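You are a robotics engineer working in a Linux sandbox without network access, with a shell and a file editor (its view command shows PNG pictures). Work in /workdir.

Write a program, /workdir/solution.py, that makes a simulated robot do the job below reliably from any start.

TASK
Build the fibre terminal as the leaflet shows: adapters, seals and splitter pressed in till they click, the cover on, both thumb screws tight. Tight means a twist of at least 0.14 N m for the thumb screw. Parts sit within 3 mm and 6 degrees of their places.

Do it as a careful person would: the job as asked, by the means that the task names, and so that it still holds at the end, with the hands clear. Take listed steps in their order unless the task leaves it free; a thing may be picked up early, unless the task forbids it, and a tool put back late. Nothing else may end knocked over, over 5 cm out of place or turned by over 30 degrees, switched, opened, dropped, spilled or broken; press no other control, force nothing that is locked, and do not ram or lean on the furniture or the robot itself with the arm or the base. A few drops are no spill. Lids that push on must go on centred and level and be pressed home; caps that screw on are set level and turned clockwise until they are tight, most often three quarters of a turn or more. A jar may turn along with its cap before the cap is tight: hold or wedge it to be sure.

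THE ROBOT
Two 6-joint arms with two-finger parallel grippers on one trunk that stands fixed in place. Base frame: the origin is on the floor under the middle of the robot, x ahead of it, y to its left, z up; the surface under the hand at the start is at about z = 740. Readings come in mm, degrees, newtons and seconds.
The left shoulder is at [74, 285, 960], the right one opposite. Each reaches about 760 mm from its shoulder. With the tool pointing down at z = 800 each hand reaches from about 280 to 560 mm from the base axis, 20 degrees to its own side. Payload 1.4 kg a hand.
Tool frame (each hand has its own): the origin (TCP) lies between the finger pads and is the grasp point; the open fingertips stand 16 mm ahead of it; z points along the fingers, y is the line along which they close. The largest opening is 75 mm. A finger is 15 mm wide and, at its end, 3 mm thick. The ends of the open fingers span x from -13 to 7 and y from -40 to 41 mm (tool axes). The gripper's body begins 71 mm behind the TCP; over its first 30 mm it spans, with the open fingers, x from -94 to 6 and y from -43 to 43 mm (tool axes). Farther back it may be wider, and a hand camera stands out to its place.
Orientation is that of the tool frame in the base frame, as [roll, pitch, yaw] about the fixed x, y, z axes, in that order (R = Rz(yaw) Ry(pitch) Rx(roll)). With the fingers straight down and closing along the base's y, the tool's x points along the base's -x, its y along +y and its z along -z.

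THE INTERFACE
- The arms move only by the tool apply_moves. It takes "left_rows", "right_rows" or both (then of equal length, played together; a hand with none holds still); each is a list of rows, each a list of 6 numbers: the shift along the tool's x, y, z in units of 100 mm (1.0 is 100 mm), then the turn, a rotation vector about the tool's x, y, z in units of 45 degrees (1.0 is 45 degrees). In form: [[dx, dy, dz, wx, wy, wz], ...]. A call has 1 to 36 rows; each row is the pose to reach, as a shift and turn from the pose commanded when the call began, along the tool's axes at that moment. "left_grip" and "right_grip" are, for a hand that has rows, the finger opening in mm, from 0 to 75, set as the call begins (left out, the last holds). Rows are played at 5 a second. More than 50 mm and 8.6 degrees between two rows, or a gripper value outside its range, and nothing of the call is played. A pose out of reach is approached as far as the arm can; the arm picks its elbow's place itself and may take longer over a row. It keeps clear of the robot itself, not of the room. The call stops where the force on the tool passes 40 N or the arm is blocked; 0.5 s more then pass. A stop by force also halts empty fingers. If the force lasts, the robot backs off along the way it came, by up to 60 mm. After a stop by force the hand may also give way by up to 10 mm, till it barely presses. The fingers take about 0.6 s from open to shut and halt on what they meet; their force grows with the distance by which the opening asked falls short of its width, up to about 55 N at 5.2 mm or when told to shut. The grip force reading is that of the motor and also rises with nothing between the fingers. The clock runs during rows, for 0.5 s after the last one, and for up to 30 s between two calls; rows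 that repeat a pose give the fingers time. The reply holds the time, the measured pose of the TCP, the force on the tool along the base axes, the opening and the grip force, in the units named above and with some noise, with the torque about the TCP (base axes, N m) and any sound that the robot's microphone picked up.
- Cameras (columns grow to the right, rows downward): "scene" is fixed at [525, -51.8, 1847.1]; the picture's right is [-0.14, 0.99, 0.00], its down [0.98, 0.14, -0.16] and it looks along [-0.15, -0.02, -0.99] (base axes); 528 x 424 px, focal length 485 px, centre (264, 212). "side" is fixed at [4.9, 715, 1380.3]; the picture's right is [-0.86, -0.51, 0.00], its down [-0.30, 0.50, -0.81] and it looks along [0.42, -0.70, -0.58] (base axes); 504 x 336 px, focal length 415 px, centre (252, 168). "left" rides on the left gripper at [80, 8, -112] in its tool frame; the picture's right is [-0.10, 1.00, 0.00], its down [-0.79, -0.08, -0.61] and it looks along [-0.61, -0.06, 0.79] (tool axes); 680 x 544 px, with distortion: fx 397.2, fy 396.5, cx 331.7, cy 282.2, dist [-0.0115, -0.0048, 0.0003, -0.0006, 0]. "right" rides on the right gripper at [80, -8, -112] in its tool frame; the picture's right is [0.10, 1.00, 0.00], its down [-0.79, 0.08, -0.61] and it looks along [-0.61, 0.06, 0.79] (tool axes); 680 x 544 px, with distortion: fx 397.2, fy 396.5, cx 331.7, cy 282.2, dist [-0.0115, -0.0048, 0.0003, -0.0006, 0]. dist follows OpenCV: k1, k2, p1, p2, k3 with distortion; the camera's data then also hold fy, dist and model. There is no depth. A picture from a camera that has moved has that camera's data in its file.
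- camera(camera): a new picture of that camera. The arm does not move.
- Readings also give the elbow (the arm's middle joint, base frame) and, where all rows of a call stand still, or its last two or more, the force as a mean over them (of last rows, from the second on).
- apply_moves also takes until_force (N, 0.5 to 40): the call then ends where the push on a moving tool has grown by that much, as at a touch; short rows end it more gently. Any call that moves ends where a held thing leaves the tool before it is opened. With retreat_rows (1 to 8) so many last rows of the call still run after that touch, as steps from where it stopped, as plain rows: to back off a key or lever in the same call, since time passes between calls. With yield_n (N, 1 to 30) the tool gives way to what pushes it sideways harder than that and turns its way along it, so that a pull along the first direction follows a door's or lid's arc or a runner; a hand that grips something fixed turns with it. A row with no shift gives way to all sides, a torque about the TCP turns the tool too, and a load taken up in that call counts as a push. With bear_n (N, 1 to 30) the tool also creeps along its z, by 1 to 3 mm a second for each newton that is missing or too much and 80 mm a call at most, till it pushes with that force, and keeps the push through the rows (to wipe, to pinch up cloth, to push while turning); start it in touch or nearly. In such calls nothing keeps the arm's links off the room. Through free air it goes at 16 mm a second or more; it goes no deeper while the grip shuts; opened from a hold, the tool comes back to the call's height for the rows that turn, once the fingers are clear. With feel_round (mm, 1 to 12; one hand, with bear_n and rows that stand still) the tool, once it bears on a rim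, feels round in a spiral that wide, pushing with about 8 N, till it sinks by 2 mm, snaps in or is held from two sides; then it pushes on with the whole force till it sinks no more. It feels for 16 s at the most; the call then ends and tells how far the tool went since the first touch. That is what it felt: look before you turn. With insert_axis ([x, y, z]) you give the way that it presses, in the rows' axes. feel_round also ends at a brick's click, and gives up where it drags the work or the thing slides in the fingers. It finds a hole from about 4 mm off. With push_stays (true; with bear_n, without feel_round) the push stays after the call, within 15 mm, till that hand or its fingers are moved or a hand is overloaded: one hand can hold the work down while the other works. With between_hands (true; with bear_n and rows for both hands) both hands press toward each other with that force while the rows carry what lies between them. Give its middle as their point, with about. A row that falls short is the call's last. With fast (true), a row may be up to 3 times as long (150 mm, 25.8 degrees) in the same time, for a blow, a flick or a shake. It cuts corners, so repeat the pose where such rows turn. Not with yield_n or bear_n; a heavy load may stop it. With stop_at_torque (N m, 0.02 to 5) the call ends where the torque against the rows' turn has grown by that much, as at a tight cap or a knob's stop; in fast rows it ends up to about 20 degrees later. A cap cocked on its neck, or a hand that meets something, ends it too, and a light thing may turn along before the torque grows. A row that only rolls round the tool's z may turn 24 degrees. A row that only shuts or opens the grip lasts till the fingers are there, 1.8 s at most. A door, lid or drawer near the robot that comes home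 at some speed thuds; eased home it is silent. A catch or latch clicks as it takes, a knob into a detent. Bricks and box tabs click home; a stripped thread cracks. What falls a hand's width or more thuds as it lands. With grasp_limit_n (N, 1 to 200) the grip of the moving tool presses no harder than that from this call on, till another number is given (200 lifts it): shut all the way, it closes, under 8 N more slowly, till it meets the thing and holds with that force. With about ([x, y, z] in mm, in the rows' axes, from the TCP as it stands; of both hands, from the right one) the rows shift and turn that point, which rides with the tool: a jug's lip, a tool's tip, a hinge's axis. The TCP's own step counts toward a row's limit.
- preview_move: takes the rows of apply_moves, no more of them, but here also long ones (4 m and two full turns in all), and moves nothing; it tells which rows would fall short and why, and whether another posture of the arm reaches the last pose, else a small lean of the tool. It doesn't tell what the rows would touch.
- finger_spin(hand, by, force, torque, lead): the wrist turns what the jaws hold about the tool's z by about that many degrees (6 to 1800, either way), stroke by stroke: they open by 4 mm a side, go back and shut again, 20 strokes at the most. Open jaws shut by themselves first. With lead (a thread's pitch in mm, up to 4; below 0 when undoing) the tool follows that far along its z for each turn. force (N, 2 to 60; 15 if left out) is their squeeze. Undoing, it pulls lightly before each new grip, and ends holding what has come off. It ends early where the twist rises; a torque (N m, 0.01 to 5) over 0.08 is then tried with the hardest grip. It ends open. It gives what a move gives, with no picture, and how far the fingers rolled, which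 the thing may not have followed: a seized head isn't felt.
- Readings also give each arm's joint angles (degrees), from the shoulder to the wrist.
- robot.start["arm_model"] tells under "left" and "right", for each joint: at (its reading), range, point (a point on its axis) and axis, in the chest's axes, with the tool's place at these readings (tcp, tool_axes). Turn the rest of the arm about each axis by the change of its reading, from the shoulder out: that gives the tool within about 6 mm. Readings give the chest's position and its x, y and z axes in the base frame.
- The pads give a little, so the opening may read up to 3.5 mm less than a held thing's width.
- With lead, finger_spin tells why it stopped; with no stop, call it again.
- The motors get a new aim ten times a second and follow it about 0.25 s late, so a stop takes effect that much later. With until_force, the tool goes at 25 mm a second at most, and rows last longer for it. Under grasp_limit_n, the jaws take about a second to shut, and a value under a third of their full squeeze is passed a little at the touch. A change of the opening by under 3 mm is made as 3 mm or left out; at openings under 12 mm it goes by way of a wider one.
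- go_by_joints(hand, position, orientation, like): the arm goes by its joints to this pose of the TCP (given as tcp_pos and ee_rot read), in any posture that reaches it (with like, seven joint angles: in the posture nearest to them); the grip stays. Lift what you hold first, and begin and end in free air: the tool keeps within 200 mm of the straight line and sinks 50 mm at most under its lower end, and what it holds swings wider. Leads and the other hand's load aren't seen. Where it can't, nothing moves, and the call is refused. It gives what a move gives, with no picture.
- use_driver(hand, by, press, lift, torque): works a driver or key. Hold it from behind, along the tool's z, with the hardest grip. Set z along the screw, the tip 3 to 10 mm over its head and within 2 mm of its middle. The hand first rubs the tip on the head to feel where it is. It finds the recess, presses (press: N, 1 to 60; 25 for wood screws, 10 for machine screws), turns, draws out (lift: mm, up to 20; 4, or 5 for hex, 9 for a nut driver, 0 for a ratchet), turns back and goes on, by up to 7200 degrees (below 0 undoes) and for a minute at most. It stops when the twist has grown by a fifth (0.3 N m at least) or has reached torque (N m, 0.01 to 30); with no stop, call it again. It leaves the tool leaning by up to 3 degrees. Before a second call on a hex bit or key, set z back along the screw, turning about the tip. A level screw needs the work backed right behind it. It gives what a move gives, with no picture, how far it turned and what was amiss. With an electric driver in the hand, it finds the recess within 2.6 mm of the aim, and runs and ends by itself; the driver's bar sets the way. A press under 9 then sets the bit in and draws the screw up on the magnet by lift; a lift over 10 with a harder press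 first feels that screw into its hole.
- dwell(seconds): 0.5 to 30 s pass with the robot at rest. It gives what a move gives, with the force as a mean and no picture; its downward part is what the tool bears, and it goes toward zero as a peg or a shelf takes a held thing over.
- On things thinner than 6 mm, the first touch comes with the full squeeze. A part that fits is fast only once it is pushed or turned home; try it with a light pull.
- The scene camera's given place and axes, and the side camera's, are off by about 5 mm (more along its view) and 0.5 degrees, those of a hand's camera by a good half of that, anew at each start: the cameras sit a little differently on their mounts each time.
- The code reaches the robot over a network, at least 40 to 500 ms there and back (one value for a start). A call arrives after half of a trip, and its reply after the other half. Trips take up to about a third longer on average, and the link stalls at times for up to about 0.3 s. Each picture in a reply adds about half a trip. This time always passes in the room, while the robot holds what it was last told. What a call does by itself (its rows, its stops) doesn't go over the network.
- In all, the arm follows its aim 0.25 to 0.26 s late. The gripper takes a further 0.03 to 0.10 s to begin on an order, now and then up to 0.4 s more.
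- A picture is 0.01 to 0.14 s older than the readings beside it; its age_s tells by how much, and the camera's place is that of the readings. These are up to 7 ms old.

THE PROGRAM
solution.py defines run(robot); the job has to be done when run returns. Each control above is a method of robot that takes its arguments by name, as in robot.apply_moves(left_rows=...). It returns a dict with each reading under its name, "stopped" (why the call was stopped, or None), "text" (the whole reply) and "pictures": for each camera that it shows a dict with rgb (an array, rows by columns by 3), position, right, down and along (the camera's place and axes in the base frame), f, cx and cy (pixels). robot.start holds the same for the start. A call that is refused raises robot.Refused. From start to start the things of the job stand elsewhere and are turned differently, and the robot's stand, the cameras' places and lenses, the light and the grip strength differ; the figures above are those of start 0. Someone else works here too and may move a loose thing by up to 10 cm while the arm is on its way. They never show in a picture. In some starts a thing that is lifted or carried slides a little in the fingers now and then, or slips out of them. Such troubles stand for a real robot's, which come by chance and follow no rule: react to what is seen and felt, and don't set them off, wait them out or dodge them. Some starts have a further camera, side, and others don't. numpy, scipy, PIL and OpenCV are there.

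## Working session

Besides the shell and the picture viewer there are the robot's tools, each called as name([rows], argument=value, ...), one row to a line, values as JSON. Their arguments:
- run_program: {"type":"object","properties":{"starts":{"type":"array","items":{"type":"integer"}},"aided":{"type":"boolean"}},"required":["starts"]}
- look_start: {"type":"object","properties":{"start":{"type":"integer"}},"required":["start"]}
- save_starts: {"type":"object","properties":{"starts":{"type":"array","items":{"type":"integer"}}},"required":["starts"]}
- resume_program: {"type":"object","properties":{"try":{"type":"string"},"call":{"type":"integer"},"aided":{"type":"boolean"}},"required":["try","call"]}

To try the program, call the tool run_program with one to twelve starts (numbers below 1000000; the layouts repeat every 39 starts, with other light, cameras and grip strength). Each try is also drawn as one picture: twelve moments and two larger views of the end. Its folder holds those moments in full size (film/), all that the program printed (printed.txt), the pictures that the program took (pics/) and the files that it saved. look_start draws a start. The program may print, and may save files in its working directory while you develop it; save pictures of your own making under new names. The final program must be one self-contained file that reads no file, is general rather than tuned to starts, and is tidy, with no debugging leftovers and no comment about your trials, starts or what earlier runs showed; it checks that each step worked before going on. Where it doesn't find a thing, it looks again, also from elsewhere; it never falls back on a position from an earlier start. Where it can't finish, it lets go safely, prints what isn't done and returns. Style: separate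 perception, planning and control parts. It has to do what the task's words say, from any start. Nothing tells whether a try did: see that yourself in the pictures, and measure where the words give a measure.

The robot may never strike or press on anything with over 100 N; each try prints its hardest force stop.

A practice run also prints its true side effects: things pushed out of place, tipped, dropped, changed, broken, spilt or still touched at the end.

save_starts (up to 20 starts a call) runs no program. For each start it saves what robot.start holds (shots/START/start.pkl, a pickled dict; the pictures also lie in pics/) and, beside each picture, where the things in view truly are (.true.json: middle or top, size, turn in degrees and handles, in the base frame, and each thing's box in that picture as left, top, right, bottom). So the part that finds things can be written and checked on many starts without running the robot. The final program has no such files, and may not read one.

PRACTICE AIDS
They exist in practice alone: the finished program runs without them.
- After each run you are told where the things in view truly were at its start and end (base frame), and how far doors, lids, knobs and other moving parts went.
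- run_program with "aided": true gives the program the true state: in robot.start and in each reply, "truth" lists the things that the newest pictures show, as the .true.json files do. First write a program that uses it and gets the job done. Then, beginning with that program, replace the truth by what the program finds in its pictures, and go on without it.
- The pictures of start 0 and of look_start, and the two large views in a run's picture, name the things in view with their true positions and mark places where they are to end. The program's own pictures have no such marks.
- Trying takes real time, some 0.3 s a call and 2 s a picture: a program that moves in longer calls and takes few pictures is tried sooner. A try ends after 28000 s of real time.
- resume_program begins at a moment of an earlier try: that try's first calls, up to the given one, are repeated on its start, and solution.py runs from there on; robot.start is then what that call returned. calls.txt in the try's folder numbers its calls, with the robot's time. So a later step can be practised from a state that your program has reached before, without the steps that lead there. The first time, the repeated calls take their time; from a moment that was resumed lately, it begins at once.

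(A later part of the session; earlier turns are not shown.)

```bash
cd /workdir; cat src/i_chart.py src/c_edges.py
```

```text
# =============================================================================
# Perception: finding things by their paint, on a chart of the table
# =============================================================================

CELL, CHART_LOW, CHART_SIZE = 2.0, np.array([160.0, -560.0]), (351, 561)
GRID = CHART_LOW + CELL * np.stack(np.indices(CHART_SIZE), -1)


def cells(points):
    """Row and column indices of the chart's cells under these points."""
    at = np.clip((points[..., :2] - CHART_LOW) / CELL + 0.5, 0, np.subtract(CHART_SIZE, 1)).astype(int)
    return at[..., 0], at[..., 1]


def footprint(points):
    """Mask of the convex outline of these points on the chart."""
    outline = cv2.convexHull(np.round(((points[:, :2] - CHART_LOW) / CELL)[:, ::-1]).astype(np.int32))
    return cv2.fillConvexPoly(np.zeros(CHART_SIZE, np.uint8), outline, 1) > 0


def disc(radius):
    return cv2.getStructuringElement(cv2.MORPH_ELLIPSE, (2 * round(radius / CELL) + 1,) * 2)


def grown(mask, margin):
    """The mask made wider by a margin in mm, or narrower by a negative one."""
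    return (cv2.dilate if margin > 0 else cv2.erode)(mask.astype(np.uint8), disc(abs(margin))) > 0


def largest(mask):
    count, labels, stats, _ = cv2.connectedComponentsWithStats(mask.astype(np.uint8), connectivity=4)
    return labels == 1 + stats[1:, cv2.CC_STAT_AREA].argmax() if count > 1 else mask


class Chart:
    """A picture laid flat on the table and sorted by paint, with the table's own colour as the yardstick."""

    HEIGHT = TABLE + 8

    def __init__(self, view):
        self.eye = view.pose[:3, 3]
        local = carry(inverse(view.pose), np.dstack([GRID, np.full(CHART_SIZE, self.HEIGHT)]))
        pixels, self.distance = view.project(local), np.linalg.norm(local, axis=2)
        self.shown = view.shows(pixels) & (np.minimum(local[..., 2], self.eye[2] - self.HEIGHT) > 0.45 * self.distance)
        red, green, blue = np.log(view.colours(pixels) + 4).transpose(2, 0, 1)
        red, blue = red - green, blue - green
        plain = (self.shown & (np.abs(red + 0.03) < 0.1) & (np.abs(blue - 0.03) < 0.08) & (np.abs(green - 5) < 0.5)
                 & (np.abs(GRID[..., 0] - 500) < 170) & (np.abs(GRID[..., 1]) < 480))
        if plain.sum() < 300:
            plain, self.shown = ~plain, np.zeros(CHART_SIZE, bool)
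        red, blue, light = (channel - np.median(channel[plain]) for channel in (red, blue, green))
        hue, strength = np.degrees(np.arctan2(red, -blue)), np.hypot(red, blue)
        neutral = np.hypot(cv2.blur(red, (3, 3)), cv2.blur(blue, (3, 3))) < 0.045
        levels = np.clip(128 + 200 * light * (self.shown & neutral), 0, 255).astype(np.uint8)
        glare = light - (cv2.medianBlur(levels, 91) - 128.0) / 200

        def vivid(low, high, least):
            return (hue > low) & (hue < high) & (strength > least) & (light > -1.7)

        paints = {"table": neutral & (np.abs(glare) < 0.35), "white": (glare > 0.09) & (strength < 0.13),
                  "black": (light < -0.75) & (strength < 0.3), "cream": vivid(0, 50, 0.1) & (strength < 0.45),
                  "green": vivid(-100, -40, 0.35), "blue": vivid(-170, -115, 0.35),
                  "yellow": vivid(-15, 10, 0.6) & (light > -0.3), "brass": vivid(8, 30, 0.42),
                  "orange": vivid(30, 80, 0.35)}
        paints["pale"] = paints["cream"] | paints["white"]
        self.paints = {name: paint & self.shown for name, paint in paints.items()}

    def outline(self, thing):
        """The cells that a thing covers in this picture."""
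        rays = thing.points - self.eye
        return footprint(self.eye + rays * (self.HEIGHT - self.eye[2]) / np.minimum(rays[:, 2:], -20))

    def blobs(self, kind, taken):
        """Middles of the patches of a small kind's paint that show whole and are about its size."""
        paint = grown(grown(self.paints[kind.paint] & ~taken, 3), -3)
        count, labels, stats, middles = cv2.connectedComponentsWithStats(paint.astype(np.uint8))
        cut = labels[grown(~self.shown, 3)]
        return [CHART_LOW + CELL * middles[k, ::-1] for k in range(1, count)
                if kind.area[0] < stats[k, cv2.CC_STAT_AREA] * CELL ** 2 < kind.area[1] and k not in cut]

    def matches(self, kind, taken, count=3):
        """The spots where the paint looks most like a large kind's pattern."""
        paint, known = self.paints[kind.paint] & ~taken, self.shown & ~taken
        if paint.sum() * CELL ** 2 < 1500:
            return []
        signs = cv2.blur((2 * paint - 1.0) * known, (2, 2))[::2, ::2].astype(np.float32)
        offsets, yaws, scores = 2 * CELL * (np.stack(np.indices((77, 77)), -1) - 38), np.arange(0, 180, 6), []
        for yaw in yaws:
            local = np.abs(offsets @ turn(2, yaw)[:2, :2])
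            kernel, inner = 0, False
            for *size, sign in kind.pattern:
                within = np.all(local <= size, -1)
                band, inner = within & ~np.asarray(inner), within
                kernel = kernel + band / band.sum() * sign / sum(other[2] == sign for other in kind.pattern) / 2
            scores.append(cv2.filter2D(signs, -1, kernel, borderType=cv2.BORDER_CONSTANT))
        best, which = np.max(scores, 0), np.argmax(scores, 0)
        tops = np.argwhere((best >= cv2.dilate(best, np.ones((15, 15), np.uint8))) & (best > 0.3))
        tops = sorted(map(tuple, tops), key=lambda at: -best[at])[:count]
        return [planar(*GRID[::2, ::2][at], TABLE, yaws[which[at]]) for at in tops]


def locate(view, guesses, reach, slant=0.6):
    """The best fit among guessed things, each of which may be `reach` mm off, and the fit itself."""
    found, camera = [], inverse(view.pose)
    for _, group in itertools.groupby(guesses, key=lambda guess: guess.rest):
        group = list(group)
        thing, poses = group[0], [camera @ guess.pose for guess in group]
        distance = np.linalg.norm(carry(camera, thing.middle))
        cov = spread((reach, reach, 2 * slant, slant, slant, 10 if thing.rest.twins <= 2 else 0.1),
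                     inverse(thing.pose) @ raised(thing.spot, thing.rest.height))
        fits = [search(view, thing.kind.shape, poses, cov, reach * view.focal[0] / distance + 2, tries=4)]
        if thing.rest.twins == 1:
            spot = thing.at(view.pose @ fits[0].pose).spot
            reverse = camera @ spot @ turn(2, 180) @ thing.kind.lying(thing.rest)
            fits.append(search(view, thing.kind.shape, [reverse], cov, 4 * view.focal[0] / distance + 2, tries=1))
        found += [(replace(thing.at(view.pose @ fit.pose), doubt=distance / 80, quality=fit.quality), fit)
                  for fit in fits]
    return max(found, key=lambda pair: (pair[1].quality - 0.5) * pair[1].count if pair[1].quality > 0.5 else pair[1].quality - 1)


def any_way(kind, spot):
    """A small thing on a spot in each way that it can lie."""
    return [Thing(kind, rest, spot @ turn(2, yaw)) for rest in kind.rests if rest.stable
            for yaw in range(0, 360 // rest.twins, 15)]


def spot_large(view, chart, kind, taken=False, slant=0.6, level=0.0):
    """The best fit of a large thing anywhere in the picture, standing this high over the table, or None."""
    rest, found = kind.rests[0], []
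    for spot in chart.matches(kind, np.asarray(taken)):
        spot[:3, 3] += (chart.eye - spot[:3, 3]) * level / (chart.eye[2] - TABLE)
        guesses = [Thing(kind, rest, spot @ turn(2, side + yaw))
                   for side in range(0, 360 // rest.twins, 180) for yaw in (-4, 0, 4)]
        found.append(locate(view, guesses, 10 + rest.height, slant))
    return max(found, key=lambda pair: pair[1].quality, default=None)
# =============================================================================
# Perception: fitting edge models to pictures
# =============================================================================


class View:
    """One picture with its lens, and a mask of what the hand hides in it."""

    def __init__(self, picture):
        self.rgb = np.asarray(picture["rgb"], np.float32)
        self.smooth = cv2.GaussianBlur(self.rgb, (0, 0), 0.6)
        self.focal = np.array([picture["f"], picture.get("fy", picture["f"])], float)
        self.centre = np.array([picture["cx"], picture["cy"]], float) - 0.5
        self.lens = np.array(picture.get("dist", np.zeros(5)), float)
        axes = np.column_stack([picture["right"], picture["down"], picture["along"]])
        u, _, vt = np.linalg.svd(axes)
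        self.pose = frame(u @ vt, picture["position"])
        self.hidden = np.zeros(self.rgb.shape[:2], np.uint8)

    def project(self, points):
        """Pixels of points given in the camera's frame."""
        xy = points[..., :2] / np.maximum(points[..., 2:], 1.0)
        x, y = xy[..., 0], xy[..., 1]
        r2 = np.minimum(x * x + y * y, 3.0)
        k1, k2, p1, p2, k3 = self.lens
        radial = 1 + r2 * (k1 + r2 * (k2 + r2 * k3))
        bent = np.stack([x * radial + 2 * p1 * x * y + p2 * (r2 + 2 * x * x),
                         y * radial + p1 * (r2 + 2 * y * y) + 2 * p2 * x * y], -1)
        return bent * self.focal + self.centre

    def hide(self, points, border=3, mask=None):
        """Mask the convex outline of points given in the camera's frame."""
        mask = self.hidden if mask is None else mask
        hull = cv2.convexHull(np.clip(self.project(points), -3000, 3000).round().astype(np.int32))
        cv2.fillConvexPoly(mask, hull, 1)
        if border:
            cv2.polylines(mask, [hull], True, 1, 2 * border + 1)

    def shows(self, pixels, mask=None, border=4):
        mask = self.hidden if mask is None else mask
        rows, cols = mask.shape
        inside = np.all((pixels >= border) & (pixels < [cols - border, rows - border]), -1)
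        at = np.clip(pixels.round().astype(int), 0, [cols - 1, rows - 1])
        return inside & (mask[at[..., 1], at[..., 0]] == 0)

    def colours(self, pixels):
        grid = np.asarray(pixels, np.float32).reshape(len(pixels), -1, 2)
        found = cv2.remap(self.smooth, grid, None, cv2.INTER_LINEAR, borderMode=cv2.BORDER_REPLICATE)
        return found.reshape(*np.shape(pixels)[:-1], 3)


@dataclass
class Edges:
    """Edge samples of a shape as one camera sees them."""
    points: np.ndarray
    tangents: np.ndarray
    inward: np.ndarray
    contrast: np.ndarray
    index: np.ndarray

    def only(self, keep):
        return Edges(*(a[keep] for a in (self.points, self.tangents, self.inward, self.contrast, self.index)))

    def in_picture(self, view, pose):
        """Points in the camera's frame, their pixels, and the normals toward each edge's own face."""
        points = carry(pose, self.points)
        pixels = view.project(points)
        along = unit(view.project(points + 0.2 * self.tangents @ pose[:3, :3].T) - pixels)
        normals = np.c_[-along[:, 1], along[:, 0]]
        side = view.project(points + 0.2 * self.inward @ pose[:3, :3].T) - pixels
        return points, pixels, normals * np.where(np.sum(side * normals, 1) < 0, -1, 1)[:, None]


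def visible_edges(view, shape, pose):
    """The edges of `shape` at `pose` (in the camera's frame) that show, with the colour step due at each."""
    eye = inverse(pose)[:3, 3]
    up = pose[:3, :3].T @ view.pose[2, :3]
    points, tangents, normal_a, normal_b, inward_a, inward_b, colour_a, colour_b, style = shape.samples(eye)
    by_hue, creases, hollow = style.T > 0
    sight = unit(eye - points)
    facing_a, facing_b = np.sum(normal_a * sight, 1), np.sum(normal_b * sight, 1)
    front_a, front_b = facing_a > 0, facing_b > 0
    lit_a = colour_a * (0.68 + 0.32 * normal_a @ up)[:, None]
    lit_b = colour_b * (0.68 + 0.32 * normal_b @ up)[:, None]
    own = np.where(front_a[:, None], lit_a, lit_b)
    other = np.where((front_a & front_b)[:, None], lit_b, TABLE_COLOUR)
    inward = np.where(front_a[:, None], inward_a, inward_b)
    step = own - other
    step -= (by_hue * step.mean(1))[:, None]
    grazing = front_a & front_b & (np.minimum(facing_a, facing_b) < 0.12)
    keep = (front_a | front_b) & ~grazing & (np.linalg.norm(step, axis=1) > 7)
    keep &= creases | (front_a != front_b) | np.all(normal_a == normal_b, 1)
    keep &= np.abs(np.sum(tangents * sight, 1)) < 0.95
    in_camera = carry(pose, points)
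    keep &= (in_camera[:, 2] > 30) & view.shows(view.project(in_camera))
    keep[keep] = ~shape.blocks(points[keep], sight[keep])
    outline = keep & ~hollow & (front_a != front_b)
    keep[outline] = ~shape.blocks(points[outline], -sight[outline])
    return Edges(points, tangents, inward, unit(step), np.arange(len(points))).only(keep)


def edge_responses(view, pixels, normals, contrast, offsets):
    """Strength of the due colour step at offsets along each normal, in [0, 1), and its raw size."""
    along = np.c_[normals[:, 1], -normals[:, 0]]
    line = pixels[:, None] + offsets[None, :, None] * normals[:, None]
    colours = sum(view.colours(line + k * along[:, None]) for k in (-1.2, 0, 1.2)) / 3
    slope = np.gradient(np.einsum("nkc,nc->nk", colours, contrast), offsets, axis=1)
    relative = np.maximum(slope, 0) / (colours.mean(2) + 25)
    return relative / (relative + 0.025), slope


def match_edges(view, pixels, normals, contrast, reach):
    """Offset along each normal to the likeliest edge within `reach` pixels, and its strength."""
    offsets = np.arange(-np.ceil(reach) - 1, np.ceil(reach) + 1.1, 0.5)
    strength, slope = edge_responses(view, pixels, normals, contrast, offsets)
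    peak = (slope[:, 1:-1] >= slope[:, :-2]) & (slope[:, 1:-1] > slope[:, 2:])
    nearness = np.exp(-0.5 * (offsets[1:-1] / (0.6 * reach + 0.5)) ** 2)
    merit = peak * strength[:, 1:-1] ** 2 * nearness
    best, rows = merit.argmax(1) + 1, np.arange(len(pixels))
    before, at, after = (slope[rows, best + k] for k in (-1, 0, 1))
    fine = np.clip(0.5 * (before - after) / np.minimum(before - 2 * at + after, -1e-6), -0.5, 0.5)
    return offsets[best] + 0.5 * fine, np.where(merit.max(1) > 0, strength[rows, best], 0)


def edge_jacobian(view, pose, edges, points, normals):
    """How far each edge moves along its normal per unit of the shape's own twist."""
    lens = np.c_[normals * view.focal, -np.sum(normals * view.focal * points[:, :2], 1) / points[:, 2]]
    by_shift = (lens / points[:, 2:]) @ pose[:3, :3]
    return np.c_[by_shift, np.radians(np.cross(edges.points, by_shift))]


@dataclass
class Fit:
    pose: np.ndarray
    cov: np.ndarray
    quality: float
    count: int


def refine(view, shape, start, prior, cov, reaches):
    """Pull the shape's pose from `start` onto the picture's edges, held by the prior and its covariance."""
    pose, belief = start, np.linalg.inv(cov)
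    for reach in reaches:
        edges = visible_edges(view, shape, pose)
        if len(edges.points) < 12:
            return Fit(prior, cov, 0.0, 0)
        _, pixels, normals = edges.in_picture(view, pose)
        offsets, strength = match_edges(view, pixels, normals, edges.contrast, reach)
        found = pixels + offsets[:, None] * normals
        noise = 0.35 * np.sqrt(max(len(pixels) / 25, 1))
        for _ in range(4):
            points = carry(pose, edges.points)
            miss = np.sum((found - view.project(points)) * normals, 1)
            weight = strength ** 2 / (1 + (miss / (0.35 * reach)) ** 2) / noise ** 2
            jac = edge_jacobian(view, pose, edges, points, normals)
            info = jac.T @ (jac * weight[:, None]) + belief
            pull = jac.T @ (weight * miss) - belief @ to_twist(inverse(prior) @ pose)
            pose = pose @ from_twist(np.linalg.solve(info, pull))
    quality = np.mean(np.minimum(strength / 0.5, 1) * np.exp(-0.5 * (miss / 0.8) ** 2))
    return Fit(pose, np.linalg.inv(info), float(quality), len(miss))


def slide(view, shape, pose, reach, keep=1, flat=False):
    """The best few poses that shift the shape by up to `reach` pixels, with their scores.

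    It is shifted across the picture, or if flat, along its own x and y.
    """
    edges = visible_edges(view, shape, pose)
    if len(edges.points) < 12:
        return []
    edges = edges.only(np.linspace(0, len(edges.points) - 1, min(len(edges.points), 220)).astype(int))
    points, pixels, normals = edges.in_picture(view, pose)
    middle, reach = points.mean(0), int(np.ceil(reach))
    pixel = middle[2] / view.focal
    levers = edge_jacobian(view, pose, edges, points, normals)[:, :2] * pixel if flat else normals
    steps = np.arange(-reach, reach + 0.1, 1.0 if reach < 15 else 2.0)
    moves = np.stack(np.meshgrid(steps, steps), -1)
    across = (moves @ levers.T).round().astype(int)
    span = np.abs(across).max() + 1
    strength, _ = edge_responses(view, pixels, normals, edges.contrast, np.arange(-span, span + 1.0))
    strength = cv2.dilate(strength.astype(np.float32), np.ones((1, 3), np.uint8))
    score = strength[np.arange(len(pixels)), across + span].mean(-1).astype(np.float32)
    tops = np.argwhere(score >= cv2.dilate(score, np.ones((5, 5), np.uint8)))
    found = []
    for at in sorted(map(tuple, tops), key=lambda at: -score[at])[:keep]:
        move = np.r_[moves[at] * pixel, 0]
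        swing = np.degrees(np.cross(unit(middle), unit(middle + move)))
        found.append((float(score[at]), pose @ shift(*move) if flat else from_twist(np.r_[0, 0, 0, swing]) @ pose))
    return found


def search(view, shape, guesses, cov, reach, tries=3, flat=False):
    """Best fit from any of the guessed poses, each of which may be `reach` pixels off."""
    keep = 1 if len(guesses) > 8 else 2
    starts = [(*start, guess) for guess in guesses for start in slide(view, shape, guess, reach, keep, flat)]
    starts.sort(key=lambda start: -start[0])
    fits = [refine(view, shape, pose, guess, cov, (6, 4, 2.5, 1.5, 1.5)) for _, pose, guess in starts[:tries]]
    return max(fits, key=lambda fit: fit.quality, default=Fit(guesses[0], cov, 0.0, 0))
```

```bash
cd /workdir; cat tmp/f.sh; . tmp/f.sh; W=200 f 034_start2 40 130; cat tmp/s8.py
```

```text
f () 
{ 
    awk -v a=$2 -v b=$3 '$1+0>=a && $1+0<=b' runs/$1/log.txt | grep -v -E "^[0-9]+ (--- |saw|examined)" | sed -E 's/ +/ /g; s/\[ /[/g; s/ \]/]/g' | cut -c1-${W:-160}
}
45 gripped spool width=41.2 due=43 off=[-1.37 -0.4 -1.95 0.09 0.3 0.42]
47 held spool v47 q=0.91 off=[-1.37 -0.03 -1.77 0.19 -0.76 0.] seen=[-1.41 -0.06 -1.7 0.3 -0.79 0.]
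49 held spool v49 q=0.9 off=[-1.37 -0.03 -1.77 0.19 -0.76 0.] seen=[-1.38 -0.11 -1.72 0.43 -0.74 0.]
51 down spool off=[1.82 -1.23 1.33 0.04 -0.18 -0.16]
54 HOP case right cost=3.3 at=[570.93 54.19 760.] rolls=[0 0] tilt=45.0 askew=False goal=0 to=[400. -320.]
60 case v60 quality=0.63 n=351 doubt=1.76 off=[1.35 -1.74 -1.9 0.2 0. -0.6]
65 case v65 quality=0.49 n=380 doubt=1.04 off=[-2.09 -0.09 0.13 0.41 0.22 0.1]
65 TROUBLE the case is not where it was
70 case v70 quality=0.0 n=0 doubt=4.81 off=[0. 0. 0. 0. -0. -2.5]
72 case v72 quality=0.63 n=707 doubt=4.69 off=[1.52 1.72 -3.23 -0.09 -0.61 0.08]
72 HOP case right cost=3.31 at=[572.32 54.01 760.] rolls=[0 0] tilt=45.0 askew=False goal=0 to=[400. -320.]
78 case v78 quality=0.63 n=358 doubt=2.21 off=[1.35 -1.13 -0.32 0.31 0.07 -0.74]
81 case v81 quality=0.5 n=383 doubt=0.9 off=[-3.51 -0.49 0.22 0.36 0.18 0.39]
81 TROUBLE the case is not where it was
86 case v86 quality=0.0 n=0 doubt=4.78 off=[0. 0. 0. 0. 0. -2.5]
88 case v88 quality=0.62 n=700 doubt=4.65 off=[-2.19 -0.24 -2.17 -0.13 -0.33 0.42]
88 HOP case right cost=3.22 at=[570.49 54.53 760.] rolls=[0 0] tilt=45.0 askew=False goal=0 to=[400. -320.]
94 case v94 quality=0.61 n=389 doubt=2.1 off=[0.09 -0.42 0.12 0.31 0.15 -0.38]
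99 case v99 quality=0.5 n=370 doubt=0.77 off=[-0.68 0.79 0.33 0.36 0.21 -0.03]
99 TROUBLE the case is not where it was
104 case v104 quality=0.0 n=0 doubt=4.74 off=[0. 0. 0. -0. 0. -2.5]
106 case v106 quality=0.63 n=704 doubt=4.63 off=[0.08 2.65 -1.56 -0.02 -0.2 0.15]
106 HOP case right cost=3.28 at=[571.66 54.45 760.] rolls=[0 0] tilt=45.0 askew=False goal=0 to=[400. -320.]
112 case v112 quality=0.63 n=366 doubt=2.03 off=[-1.13 -1.92 -1.55 0.02 0.08 -0.22]
117 case v117 quality=0.49 n=366 doubt=0.85 off=[-0.21 0.82 1.78 0.54 0.16 -0.07]
117 TROUBLE the case is not where it was
120 === PHASE assemble
122 case v122 quality=0.0 n=0 doubt=4.74 off=[0. 0. 0. 0. -0. -2.5]
124 case v124 quality=0.63 n=694 doubt=4.61 off=[-0.53 1.08 -1.61 -0.08 -0.03 0.16]
124 HOP adapter left cost=0.46 at=[402.12 10.83 744.16] rolls=[0 0] tilt=12.0 askew=False goal=0 to=[490.8 82.2]
128 case v128 quality=0.78 n=401 doubt=2.47 off=[0.85 -1.52 2.8 0.27 -0.31 -0.07]
import sys; sys.path.insert(0,'/workdir/dev')
from replay import *
# s8.py run n n n ... : views with the believed case drawn in
run=sys.argv[1];ims=[]
for n in map(int,sys.argv[2:]):
    v=view(run,n);im=overlay(vars(offline),v,[(CASE.shape,inverse(v.pose)@v.d['case'])],1,None,0.9)[:480];cv2.putText(im,str(n),(3,16),0,0.6,(0,0,255));ims.append(cv2.resize(im,None,fx=0.75,fy=0.75,interpolation=cv2.INTER_AREA))
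while len(ims)%3: ims.append(ims[0]*0)
cv2.imwrite('/workdir/tmp/a.png',np.vstack([np.hstack(ims[k:k+3]) for k in range(0,len(ims),3)]))
```

```bash
cd /workdir; python tmp/s8.py 034_start2 60 65 72 81 99 128; cat dev/replay.py; cat src/d_things.py
```

```text
import sys; sys.path.insert(0,'/workdir/dev')
from offline import *
import offline
from PIL import Image
def rundir(run): return (glob.glob('/workdir/runs/%s'%run)+glob.glob('/workdir/runs/%s*'%run))[0]
def picture(run,n):
    f=glob.glob(rundir(run)+'/pics/%03d_*.png'%n)[0];p=json.load(open(f[:-4]+'.json'));p['rgb']=np.array(Image.open(f).convert('RGB'));return p
def views(run): return sorted(int(os.path.basename(f)[:-4]) for f in glob.glob(rundir(run)+'/views/*.pkl'))
def view(run,n):
    d=pickle.load(open(rundir(run)+'/views/%d.pkl'%n,'rb'));c=Calibration();c.state=d['state']
    p=d['picture']
    if 'png' in p: p['rgb']=cv2.imdecode(p['png'],1)
    else: p['rgb']=np.array(Image.open([f for f in sorted(glob.glob(rundir(run)+'/pics/*t.png')) if '/000_' not in f][views(run).index(n)]).convert('RGB'))
    v=HandView(p,c,d['hand'],d['joints'],d['mount'],d['width']);v.pose=d['pose'];v.tag='v%d'%n;v.d=d
    if d['load']: v.hide_on_tool(carry(d['load'][1],[k for k in (CASE,*LOOSE_KINDS) if k.name==d['load'][0]][0].points))
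    return v
def bgr(v): return np.ascontiguousarray(v.rgb.astype(np.uint8)[:,:,::-1])
from viz import overlay
KN={k.name:k for k in (CASE,*LOOSE_KINDS)}
def held_crop(run,n,r=70,S=3,g=0.7,mark=True):
    v=view(run,n);d=v.d;k=KN[d['load'][0]];P=inverse(v.mount)@d['load'][1];c=v.project(carry(P,k.points)).mean(0)
    v=HandView(d['picture'],Calibration(),d['hand'],d['joints'],d['mount'],d['width']);v.pose=d['pose']
    im=overlay(vars(offline),v,[(k.shape,P)] if mark else [],S,(c[0]-r,c[1]-r,c[0]+r,c[1]+r),g);cv2.putText(im,str(n),(3,16),0,0.6,(0,0,255));return im
# =============================================================================
# The things of the job, each in its own frame with z up as it is fitted
# =============================================================================

CREAM, DARK, WHITE, BLACK = (225, 215, 190), (70, 65, 50), (228, 226, 224), (42, 42, 42)
GREEN, BLUE, ORANGE, YELLOW, BRASS = (45, 165, 90), (55, 95, 185), (220, 100, 25), (215, 200, 45), (150, 115, 45)
PANE, GREY, TAN = (125, 143, 158), (62, 62, 66), (200, 187, 160)

TABLE, WALL_TOP, CASE_FLOOR = 740.0, 37.0, 4.0
SLOTS, NOTCHES, POSTS = (-54, -18, 18, 54), (-60, 60), (-68, 68)


def notched_wall(shape, centres, half_width, bottom, outer, inner):
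    """A long wall of the case between y = outer and y = inner, with openings in its top."""
    low, high = sorted((outer, inner))
    out = np.sign(outer) * Y
    shape.solid((-95, low, 0), (95, high, bottom))
    ends = [-95, *(centre + side * half_width for centre in centres for side in (-1, 1)), 95]
    for a, b in zip(ends[::2], ends[1::2]):
        shape.solid((a, low, 0), (b, high, WALL_TOP))
        shape.crease((a, outer, WALL_TOP), (b, outer, WALL_TOP), Z, out)
        shape.crease((max(a, -92), inner, WALL_TOP), (min(b, 92), inner, WALL_TOP), Z, -out)
    for centre in centres:
        shape.crease((centre - half_width, outer, bottom), (centre + half_width, outer, bottom), Z, out)
        for side in (-1, 1):
            x = centre + side * half_width
            shape.crease((x, outer, bottom), (x, outer, WALL_TOP), -side * X, out)


def case_shape():
    shape = Shape(CREAM, 3.0, hollow=True)
    notched_wall(shape, SLOTS, 6.8, 27, -70, -60)
    notched_wall(shape, NOTCHES, 7.5, 20.4, 70, 67)
    for side in (-1, 1):
        shape.solid((min(side * 92, side * 95), -70, 0), (max(side * 92, side * 95), 70, WALL_TOP))
        shape.crease((side * 95, -70, WALL_TOP), (side * 95, 70, WALL_TOP), Z, side * X)
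        shape.crease((side * 92, -60, WALL_TOP), (side * 92, 67, WALL_TOP), Z, -side * X)
        for end in (-1, 1):
            shape.crease((side * 95, end * 70, 0), (side * 95, end * 70, WALL_TOP), side * X, end * Y)
        shape.circle(side * 68, 0, 23.1, 9)
        shape.rod(side * 68, 0, 0, 23.1, 9)
    shape.solid((-95, -70, 0), (95, 70, CASE_FLOOR))
    shape.solid((-38.4, 21.6, 0), (38.4, 50.4, 10.9))
    shape.rim(rectangle(-38.4, 21.6, 38.4, 50.4), 10.9)
    shape.rim(rectangle(-35.3, 24.7, 35.3, 47.3), 10.9, -1)
    shape.spacing = 2.0
    shape.circle(-24, -14, 21.9, 3.4)
    shape.rod(-24, -14, 0, 21.9, 3.4)
    shape.circle(34, -14, 11.9, 14.45)
    shape.circle(34, -14, 11.9, 10.4, -1)
    shape.rod(34, -14, 0, 11.9, 14.45)
    shape.spacing = 1.25
    for x in POSTS:
        shape.circle(x, 0, WALL_TOP, 5.9)
        shape.spot(shift(x, 0, WALL_TOP), 2.65, DARK, CREAM)
        shape.rod(x, 0, 0, WALL_TOP, 5.9)
    for centre, side in itertools.product(SLOTS, (-1, 1)):
        mouth, end = centre + side * 7.3, centre + side * 11.35
        groove = [(mouth, -66.77), (end, -66.77), (end, -63.25), (mouth, -63.25)]
        shape.border(shift(z=WALL_TOP), groove[::side], DARK, CREAM)
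    return shape


def adapter_shape():
    shape = Shape(GREEN, 1.0, by_hue=True)
    shape.block((-6.5, -13.7, 0), (6.5, 13.7, 9.3))
    shape.block((-10.8, -1.45, 0), (-6.5, 1.45, 9))
    shape.block((6.5, -1.45, 0), (10.8, 1.45, 9))
    return shape


def seal_shape():
    shape = Shape(BLACK, 1.0, creases=False)
    for low, high in ((1.85, 6.65), (-6.65, -1.85)):
        shape.prism([(0, -9.8, low + 1.2, 9.8, high - 1.2), (1.15, -10.9, low, 10.9, high),
                     (16.45, -10.9, low, 10.9, high)])
    shape.solid((-7, -3, 1), (7, 3, 16.45))
    for side in (-1, 1):
        shape.spot(shift(0, side * 6.65, 8.03) @ turn(0, -90 * side), 5, (70, 70, 70), BLACK)
    return shape


def screw_shape():
    shape = Shape(BRASS, 1.0, by_hue=True, creases=False)
    shape.lathe([(9.95, 18.4), (11.2, 19.65), (11.2, 28.75), (9.95, 30)])
    shape.lathe([(4.5, 13.4), (5.7, 14.6), (5.7, 18.9)])
    shape.lathe([(0.85, 0), (2.15, 1.3), (2.15, 14.5)])
    return shape


def splitter_shape():
    shape = Shape(BLUE, 2.0, by_hue=True)
    shape.block((-35, -11, 0), (35, 11, 15.5))
    shape.border(shift(z=15.5), rectangle(-18.05, -7.05, 18.05, 7.05), WHITE, BLUE)
    return shape


def capsule_shape():
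    shape = Shape(ORANGE, 1.2, by_hue=True, creases=False)
    shape.lathe([(9, 0), (10, 1), (10, 17), (9, 18)])
    shape.spot(shift(z=18), 5.5, WHITE, ORANGE)
    return shape


def spool_shape():
    shape = Shape(GREY, 2.0, creases=False)
    shape.lathe([(22.5, 0), (22.5, 2)])
    shape.lathe([(22.5, 16), (22.5, 18)])
    shape.rod(0, 0, 0, 18, 22.5)
    shape.spot(shift(z=18), 18, YELLOW, GREY)
    return shape


def deck_shape():
    shape = Shape(WHITE, 3.0, hollow=True)
    shape.rim(rectangle(-82, -26, 82, 26), 12)
    shape.rim(rectangle(-79, -23, 79, 23), 12, -1)
    shape.solid((-82, -26, 0), (82, 26, 3.5))
    for side in (-1, 1):
        shape.solid((side * 80.5 - 1.5, -26, 0), (side * 80.5 + 1.5, 26, 12))
        shape.solid((-82, side * 24.5 - 1.5, 0), (82, side * 24.5 + 1.5, 12))
        for end in (-1, 1):
            shape.crease((side * 82, end * 26, 0), (side * 82, end * 26, 12), side * X, end * Y)
    shape.spacing = 1.5
    for x in POSTS:
        shape.spot(shift(x, 0, 3.5), 6.8, (140, 140, 145), WHITE)
    return shape


def cover_shape():
    shape = Shape((240, 230, 205), 4.0, hollow=True)
    shape.rim(rectangle(-95, -70, 95, 70), 12.1)
    shape.border(shift(z=12.1), rectangle(-85, -60, 85, 60), PANE, shape.colour)
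    shape.solid((-95, -70, 0), (95, 70, 12.1))
    shape.solid((-19, -4, 12.1), (19, 4, 35))
    shape.solid((-21.6, -7, 12.1), (21.6, 7, 31.5))
    shape.spacing = 2.0
    for x in POSTS:
        shape.spot(shift(x, 0, 12.1), 3, (105, 115, 125), PANE)
    shape.colour, shape.by_hue = TAN, True
    for side in (-1, 1):
        shape.crease((-18, side * 7, 12.1), (18, side * 7, 12.1), side * Y, -Z)
        shape.crease((-18, side * 7, 32), (18, side * 7, 32), side * Y + Z, side * Y)
    shape.spacing = 0.6
    for side in (-1, 1):
        shape.crease((side * 21.8, -3.5, 12.5), (side * 21.8, 3.5, 12.5), side * X, -Z)
        shape.crease((side * 22, -3.5, 32.1), (side * 22, 3.5, 32.1), side * X + Z, side * X)
    shape.by_hue = False
    for half in turns(2):
        shape.border(half @ shift(22.1, 0, 31.7) @ turn(1, 90), [(0, 3.5), (0, -3.5)], np.multiply(TAN, 0.75), TAN)
    return shape


def holder_shape():
    shape = Shape(GREY, 2.0)
    shape.block((-45, -16, 0), (45, 16, 3))
    for x in (-26, 26):
        shape.lathe([(8, 3), (8, 18.7)], x)
        shape.spot(shift(x, 0, 18.7), 2.9, (20, 20, 20), GREY)
    return shape


def finger_shape(opening):
    """The outline of both fingers in the tool frame, as the hand's camera sees them."""
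    shape = Shape((50, 50, 50), 1.5)
    for side in (-1, 1):
        def on_finger(x, out, z):
            return x, side * (opening / 2 + out), z

        outer = [on_finger(6.07, 3.06, 13.8), on_finger(6.53, 7.43, -12.66), on_finger(7.18, 19, -42)]
        inner = [on_finger(-5.64, 0.44, 16.14), on_finger(-18.84, 0.44, 1.46), on_finger(-45.44, 0.44, -42)]
        for a, b in zip(outer, outer[1:]):
            shape.crease(a, b, X, unit([-0.5, side, 0.6]))
        for a, b in zip(inner, inner[1:]):
            shape.crease(a, b, -side * Y, unit([-1, 0, 1]))
        shape.crease(on_finger(5.07, 0.44, 16.14), inner[0], -side * Y, Z)
        shape.spacing = 0.25
        shape.crease(on_finger(6.07, 0.2, 14.49), on_finger(6.07, 1.2, 14.49), X, Z)
        shape.spacing = 1.5
    return shape


@dataclass(frozen=True)
class Rest:
    """A way for a thing to lie: rolled about its x, with its middle this high, alike after 360 / twins degrees."""
    roll: int
    height: float
    twins: int
    stable: bool = True


class Kind:
    """A kind of thing; its first rest is the upright one.

    A small thing is known by the area of its paint, and by the share of its outline that this fills. A large one is
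    known by its pattern: rectangles from the middle outward (half length, half width), each painted (1) or not (-1).
    Of a thing that can be seen through, the opaque pieces are given by their corners.
    """

    def __init__(self, name, count, shape, rests, paint, area=None, fill=None, pattern=None, opaque=None):
        self.name, self.count, self.shape, self.rests = name, count, shape, rests
        self.paint, self.area, self.fill, self.pattern = paint, area, fill, pattern
        self.points = np.concatenate(shape.hulls)
        self.opaque = opaque or [self.points]

    def lying(self, rest):
        """The thing's pose over the spot where it lies."""
        return shift(z=rest.height) @ turn(0, rest.roll) @ shift(z=-self.rests[0].height)


CASE = Kind("case", 1, case_shape(), [Rest(0, 20, 1)], "cream", pattern=[(97, 72, 1), (120, 95, -1)])
COVER = Kind("cover", 1, cover_shape(), [Rest(0, 11, 2)], "pale", pattern=[(82, 57, -1), (96, 71, 1), (110, 85, -1)],
             opaque=[corners(low, high) * [side, side, 1] for side in (-1, 1) for low, high in (
                 ((85, -70, 7), (95, 70, 12.1)), ((-95, 60, 7), (95, 70, 12.1)), ((79, 47, 0), (91, 59, 7)),
                 ((79, -59, 0), (91, -47, 7)), ((0, -7, 12), (22, 7, 35)))])
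DECK = Kind("deck", 1, deck_shape(), [Rest(0, 9, 2)], "white", pattern=[(82, 26, 1), (96, 40, -1)])
HOLDER = Kind("holder", 1, holder_shape(), [Rest(0, 3, 2)], "black", pattern=[(45, 16, 1), (57, 28, -1)])
ADAPTER = Kind("adapter", 4, adapter_shape(), [Rest(0, 4.65, 2)], "green", (200, 1000), 0.75)
SPOOL = Kind("spool", 1, spool_shape(), [Rest(0, 9, 24)], "yellow", (450, 2200), 0.5)
CAPSULE = Kind("capsule", 1, capsule_shape(), [Rest(0, 9, 24), Rest(90, 10, 1), Rest(180, 9, 24)],
               "orange", (130, 900), 0.65)
SPLITTER = Kind("splitter", 1, splitter_shape(), [Rest(0, 7.75, 2), Rest(90, 11, 1), Rest(180, 7.75, 2)],
                "blue", (500, 3400), 0.6)
SCREW = Kind("screw", 2, screw_shape(), [Rest(0, 24.2, 24, stable=False), Rest(90, 10.7, 1), Rest(180, 5.8, 24)],
             "brass", (120, 1000), 0.6)
SEAL = Kind("seal", 2, seal_shape(), [Rest(0, 8.2, 2), Rest(90, 6.65, 1)], "black", (150, 1000), 0.85)
LOOSE_KINDS = (COVER, ADAPTER, SPOOL, CAPSULE, SPLITTER, SCREW, DECK, HOLDER, SEAL)


@dataclass(eq=False)
class Thing:
    """A thing on a spot: a level frame under its middle. Doubt is in mm; quality is that of its last fit."""
    kind: Kind
    rest: Rest
    spot: np.ndarray
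    doubt: float = 0.0
    quality: float = 1.0

    @property
    def pose(self):
        return self.spot @ self.kind.lying(self.rest)

    @property
    def middle(self):
        return carry(self.spot, (0, 0, self.rest.height))

    @property
    def points(self):
        return carry(self.pose, self.kind.points)

    def become(self, other):
        """Take over a newer sighting, in whichever of its alike turns is nearest to the old one."""
        old, new = heading(self.spot[:3, 0]), heading(other.spot[:3, 0])
        if other.rest == self.rest:
            new = old + (wrap(new - old, 360 / self.rest.twins) if self.rest.twins <= 2 else 0)
        self.rest, self.spot = other.rest, planar(*other.spot[:3, 3], new)
        self.doubt, self.quality = other.doubt, other.quality

    def at(self, pose):
        """The same thing on the spot that belongs to this pose."""
        spot = pose @ inverse(self.kind.lying(self.rest))
        x, y, z = carry(spot, (0, 0, self.rest.height))
        return replace(self, spot=planar(x, y, z - self.rest.height, heading(spot[:3, 0])))


@dataclass(frozen=True, eq=False)
class Seat:
    """Where a part belongs in the case, and how it goes in.

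    mouth: the height over the seat at which the part enters. play: by how much it may miss it in x and y.
    push: the hardest push that it is given, in N.
    lead, toe: it enters leaning by so many degrees, with the point so far along its -x first.
    aside: it enters so far along y, where it has more room, and is centred once it is in.
    """
    kind: Kind
    place: np.ndarray
    mouth: float
    push: float
    clicks: bool = False
    play: tuple = (1.1, 1.1)
    lead: float = 0.0
    toe: float = 0.0
    aside: float = 0.0


# The leaflet's steps, in their order.
STEPS = (
    [Seat(ADAPTER, shift(x, -65, 27.5), 9.5, 32, True, (1.0, 0.42), 15, 10.8) for x in SLOTS],
    [Seat(SEAL, shift(x, 68.5, 20.4), 16.6, 32, True, (0.8, 0.8), 20, 7) for x in NOTCHES],
    [Seat(CAPSULE, shift(34, -14, 4), 8, 8)],
    [Seat(SPOOL, shift(-24, -14, 4.3), 17.6, 4)],
    [Seat(SPLITTER, shift(0, 36, 5.8), 5.1, 32, True, (1.0, 0.42), 4, 35)],
    [Seat(DECK, shift(0, 0, 23.4), 13.6, 4)],
    [Seat(COVER, shift(0, 0, 30.5), 6.5, 8, play=(0.9, 1.5), aside=2.5)],
    [Seat(SCREW, shift(x, 0, 33), 9.6, 4) for x in POSTS],
)


def seats_of(kind):
    return next(step for step in STEPS if step[0].kind is kind)


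@lru_cache(maxsize=4)
def built_shape(seats, unchecked=()):
    """The case with its parts in these seats, or the cover once it is on; and that shape's place in the case's frame.

    Parts that have play, and unchecked ones, only hide what is behind them.
    """
    lid = next((seat for seat in seats if seat.kind is COVER), None)
    shape, place = (cover_shape(), lid.place) if lid else (case_shape(), np.eye(4))
    for seat in (*seats[seats.index(lid) + 1 if lid else 0:], *unchecked):
        firm = (seat.clicks or seat.kind is DECK) and seat not in unchecked
        shape.take_up(seat.kind.shape, (seat.place - place)[:3, 3], firm)
    return shape, placeTraceback (most recent call last):
  File "/workdir/tmp/s8.py", line 6, in <module>
    v=view(run,n);im=overlay(vars(offline),v,[(CASE.shape,inverse(v.pose)@v.d['case'])],1,None,0.9)[:480];cv2.putText(im,str(n),(3,16),0,0.6,(0,0,255));ims.append(cv2.resize(im,None,fx=0.75,fy=0.75,interpolation=cv2.INTER_AREA))
                     ~~~~~~~^^^^^^^^^^^^^^^^^^^^^^^^^^^^^^^^^^^^^^^^^^^^^^^^^^^^^^^^^^^^^^^^^^^^^^^
  File "/workdir/dev/viz.py", line 6, in overlay
    e=ns['visible_edges'](view,shape,pose,mask)
TypeError: visible_edges() takes 3 positional arguments but 4 were given
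```

View /workdir/tmp/a.png

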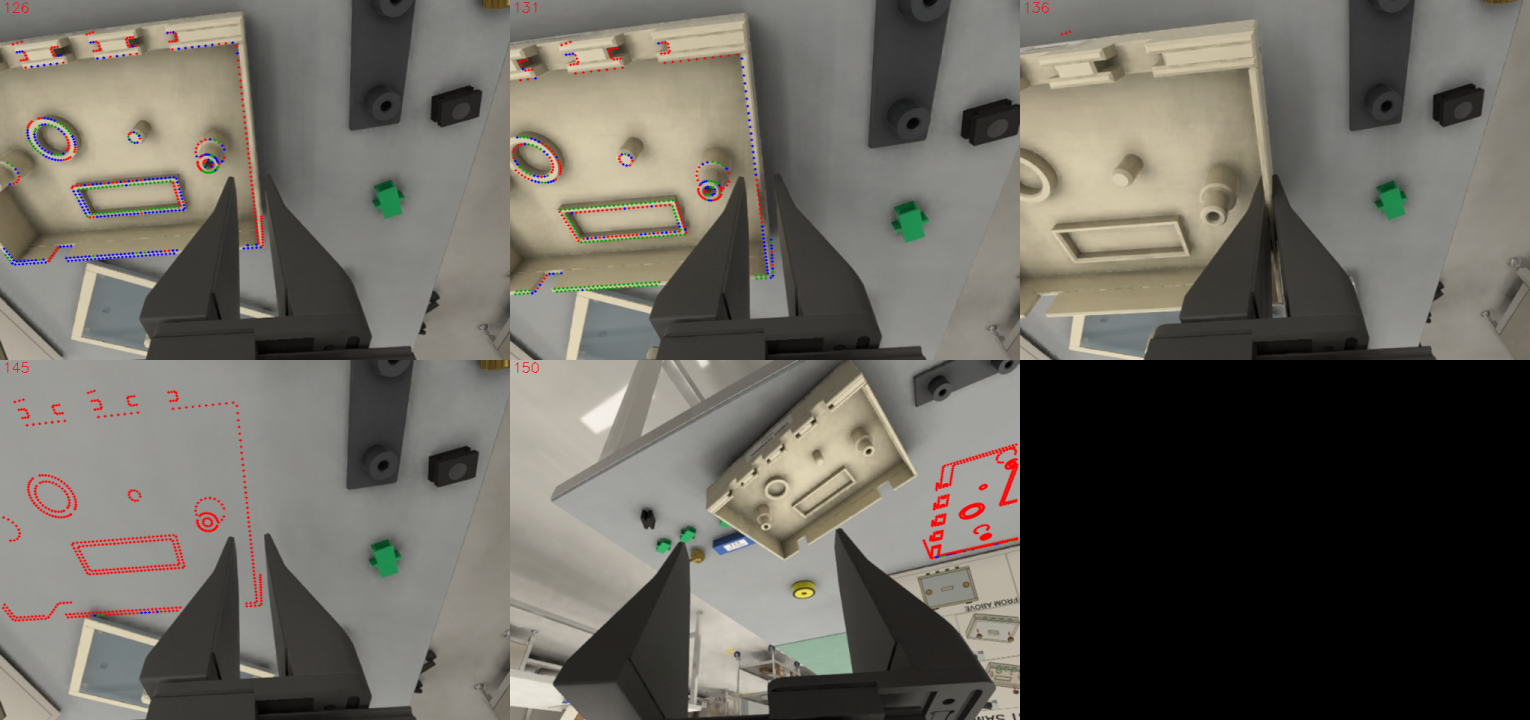

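```bash
cd /workdir; cat dev/viz.py; sed -i "s/ns\['visible_edges'\](view,shape,pose,mask)/ns['visible_edges'](view,shape,pose)/" dev/viz.py; python tmp/s8.py 034_start2 60 65 72 81 99 128
```

```text
from tools_common import *
def overlay(ns,view,items,scale=2,box=None,g=1.0,mask=None):
    im=gamma(view.rgb[:,:,::-1].clip(0,255),g)
    im=cv2.resize(im,None,fx=scale,fy=scale,interpolation=cv2.INTER_CUBIC)
    for shape,pose in items:
        e=ns['visible_edges'](view,shape,pose,mask)
        if not len(e.points): continue
        _,px,n=e.in_picture(view,pose)
        off,st=ns['match_edges'](view,px,n,e.contrast,1.5)
        for p,o,s in zip(px,off,st):
            c=(0,160,0) if abs(o)<0.6 and s>0.3 else ((255,0,0) if abs(o)<1.5 and s>0.3 else (0,0,255))
            q=(p+0.5)*scale-0.5
            cv2.circle(im,(int(round(q[0]*8)),int(round(q[1]*8))),9,c,-1,cv2.LINE_AA,3)
    if box is not None: im=im[int(box[1]*scale):int(box[3]*scale),int(box[0]*scale):int(box[2]*scale)]
    return np.ascontiguousarray(im)
def ortho(ns,view,pose,z,x0,x1,y0,y1,s=6,grid=10):
    xs=np.arange(x0,x1,1/s);ys=np.arange(y1,y0,-1/s)
    P=np.stack([*np.meshgrid(xs,ys),np.full((len(ys),len(xs)),z)],-1)
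    px=view.project(ns['carry'](pose,P)).astype(np.float32)
    im=cv2.remap(view.rgb,px,None,cv2.INTER_CUBIC).clip(0,255).astype(np.uint8)[:,:,::-1].copy()
    for x in range(int(np.ceil(x0/grid))*grid,int(x1),grid):
        for y in range(int(np.ceil(y0/grid))*grid,int(y1),grid):
            cv2.drawMarker(im,(int(round((x-x0)*s)),int(round((y1-y)*s))),(0,0,255),cv2.MARKER_CROSS,5,1)
        cv2.putText(im,str(x),(int((x-x0)*s)-10,12),0,0.35,(255,0,0))
    for y in range(int(np.ceil(y0/grid))*grid,int(y1),grid): cv2.putText(im,str(y),(2,int((y1-y)*s)+4),0,0.35,(255,0,0))
    return im
```

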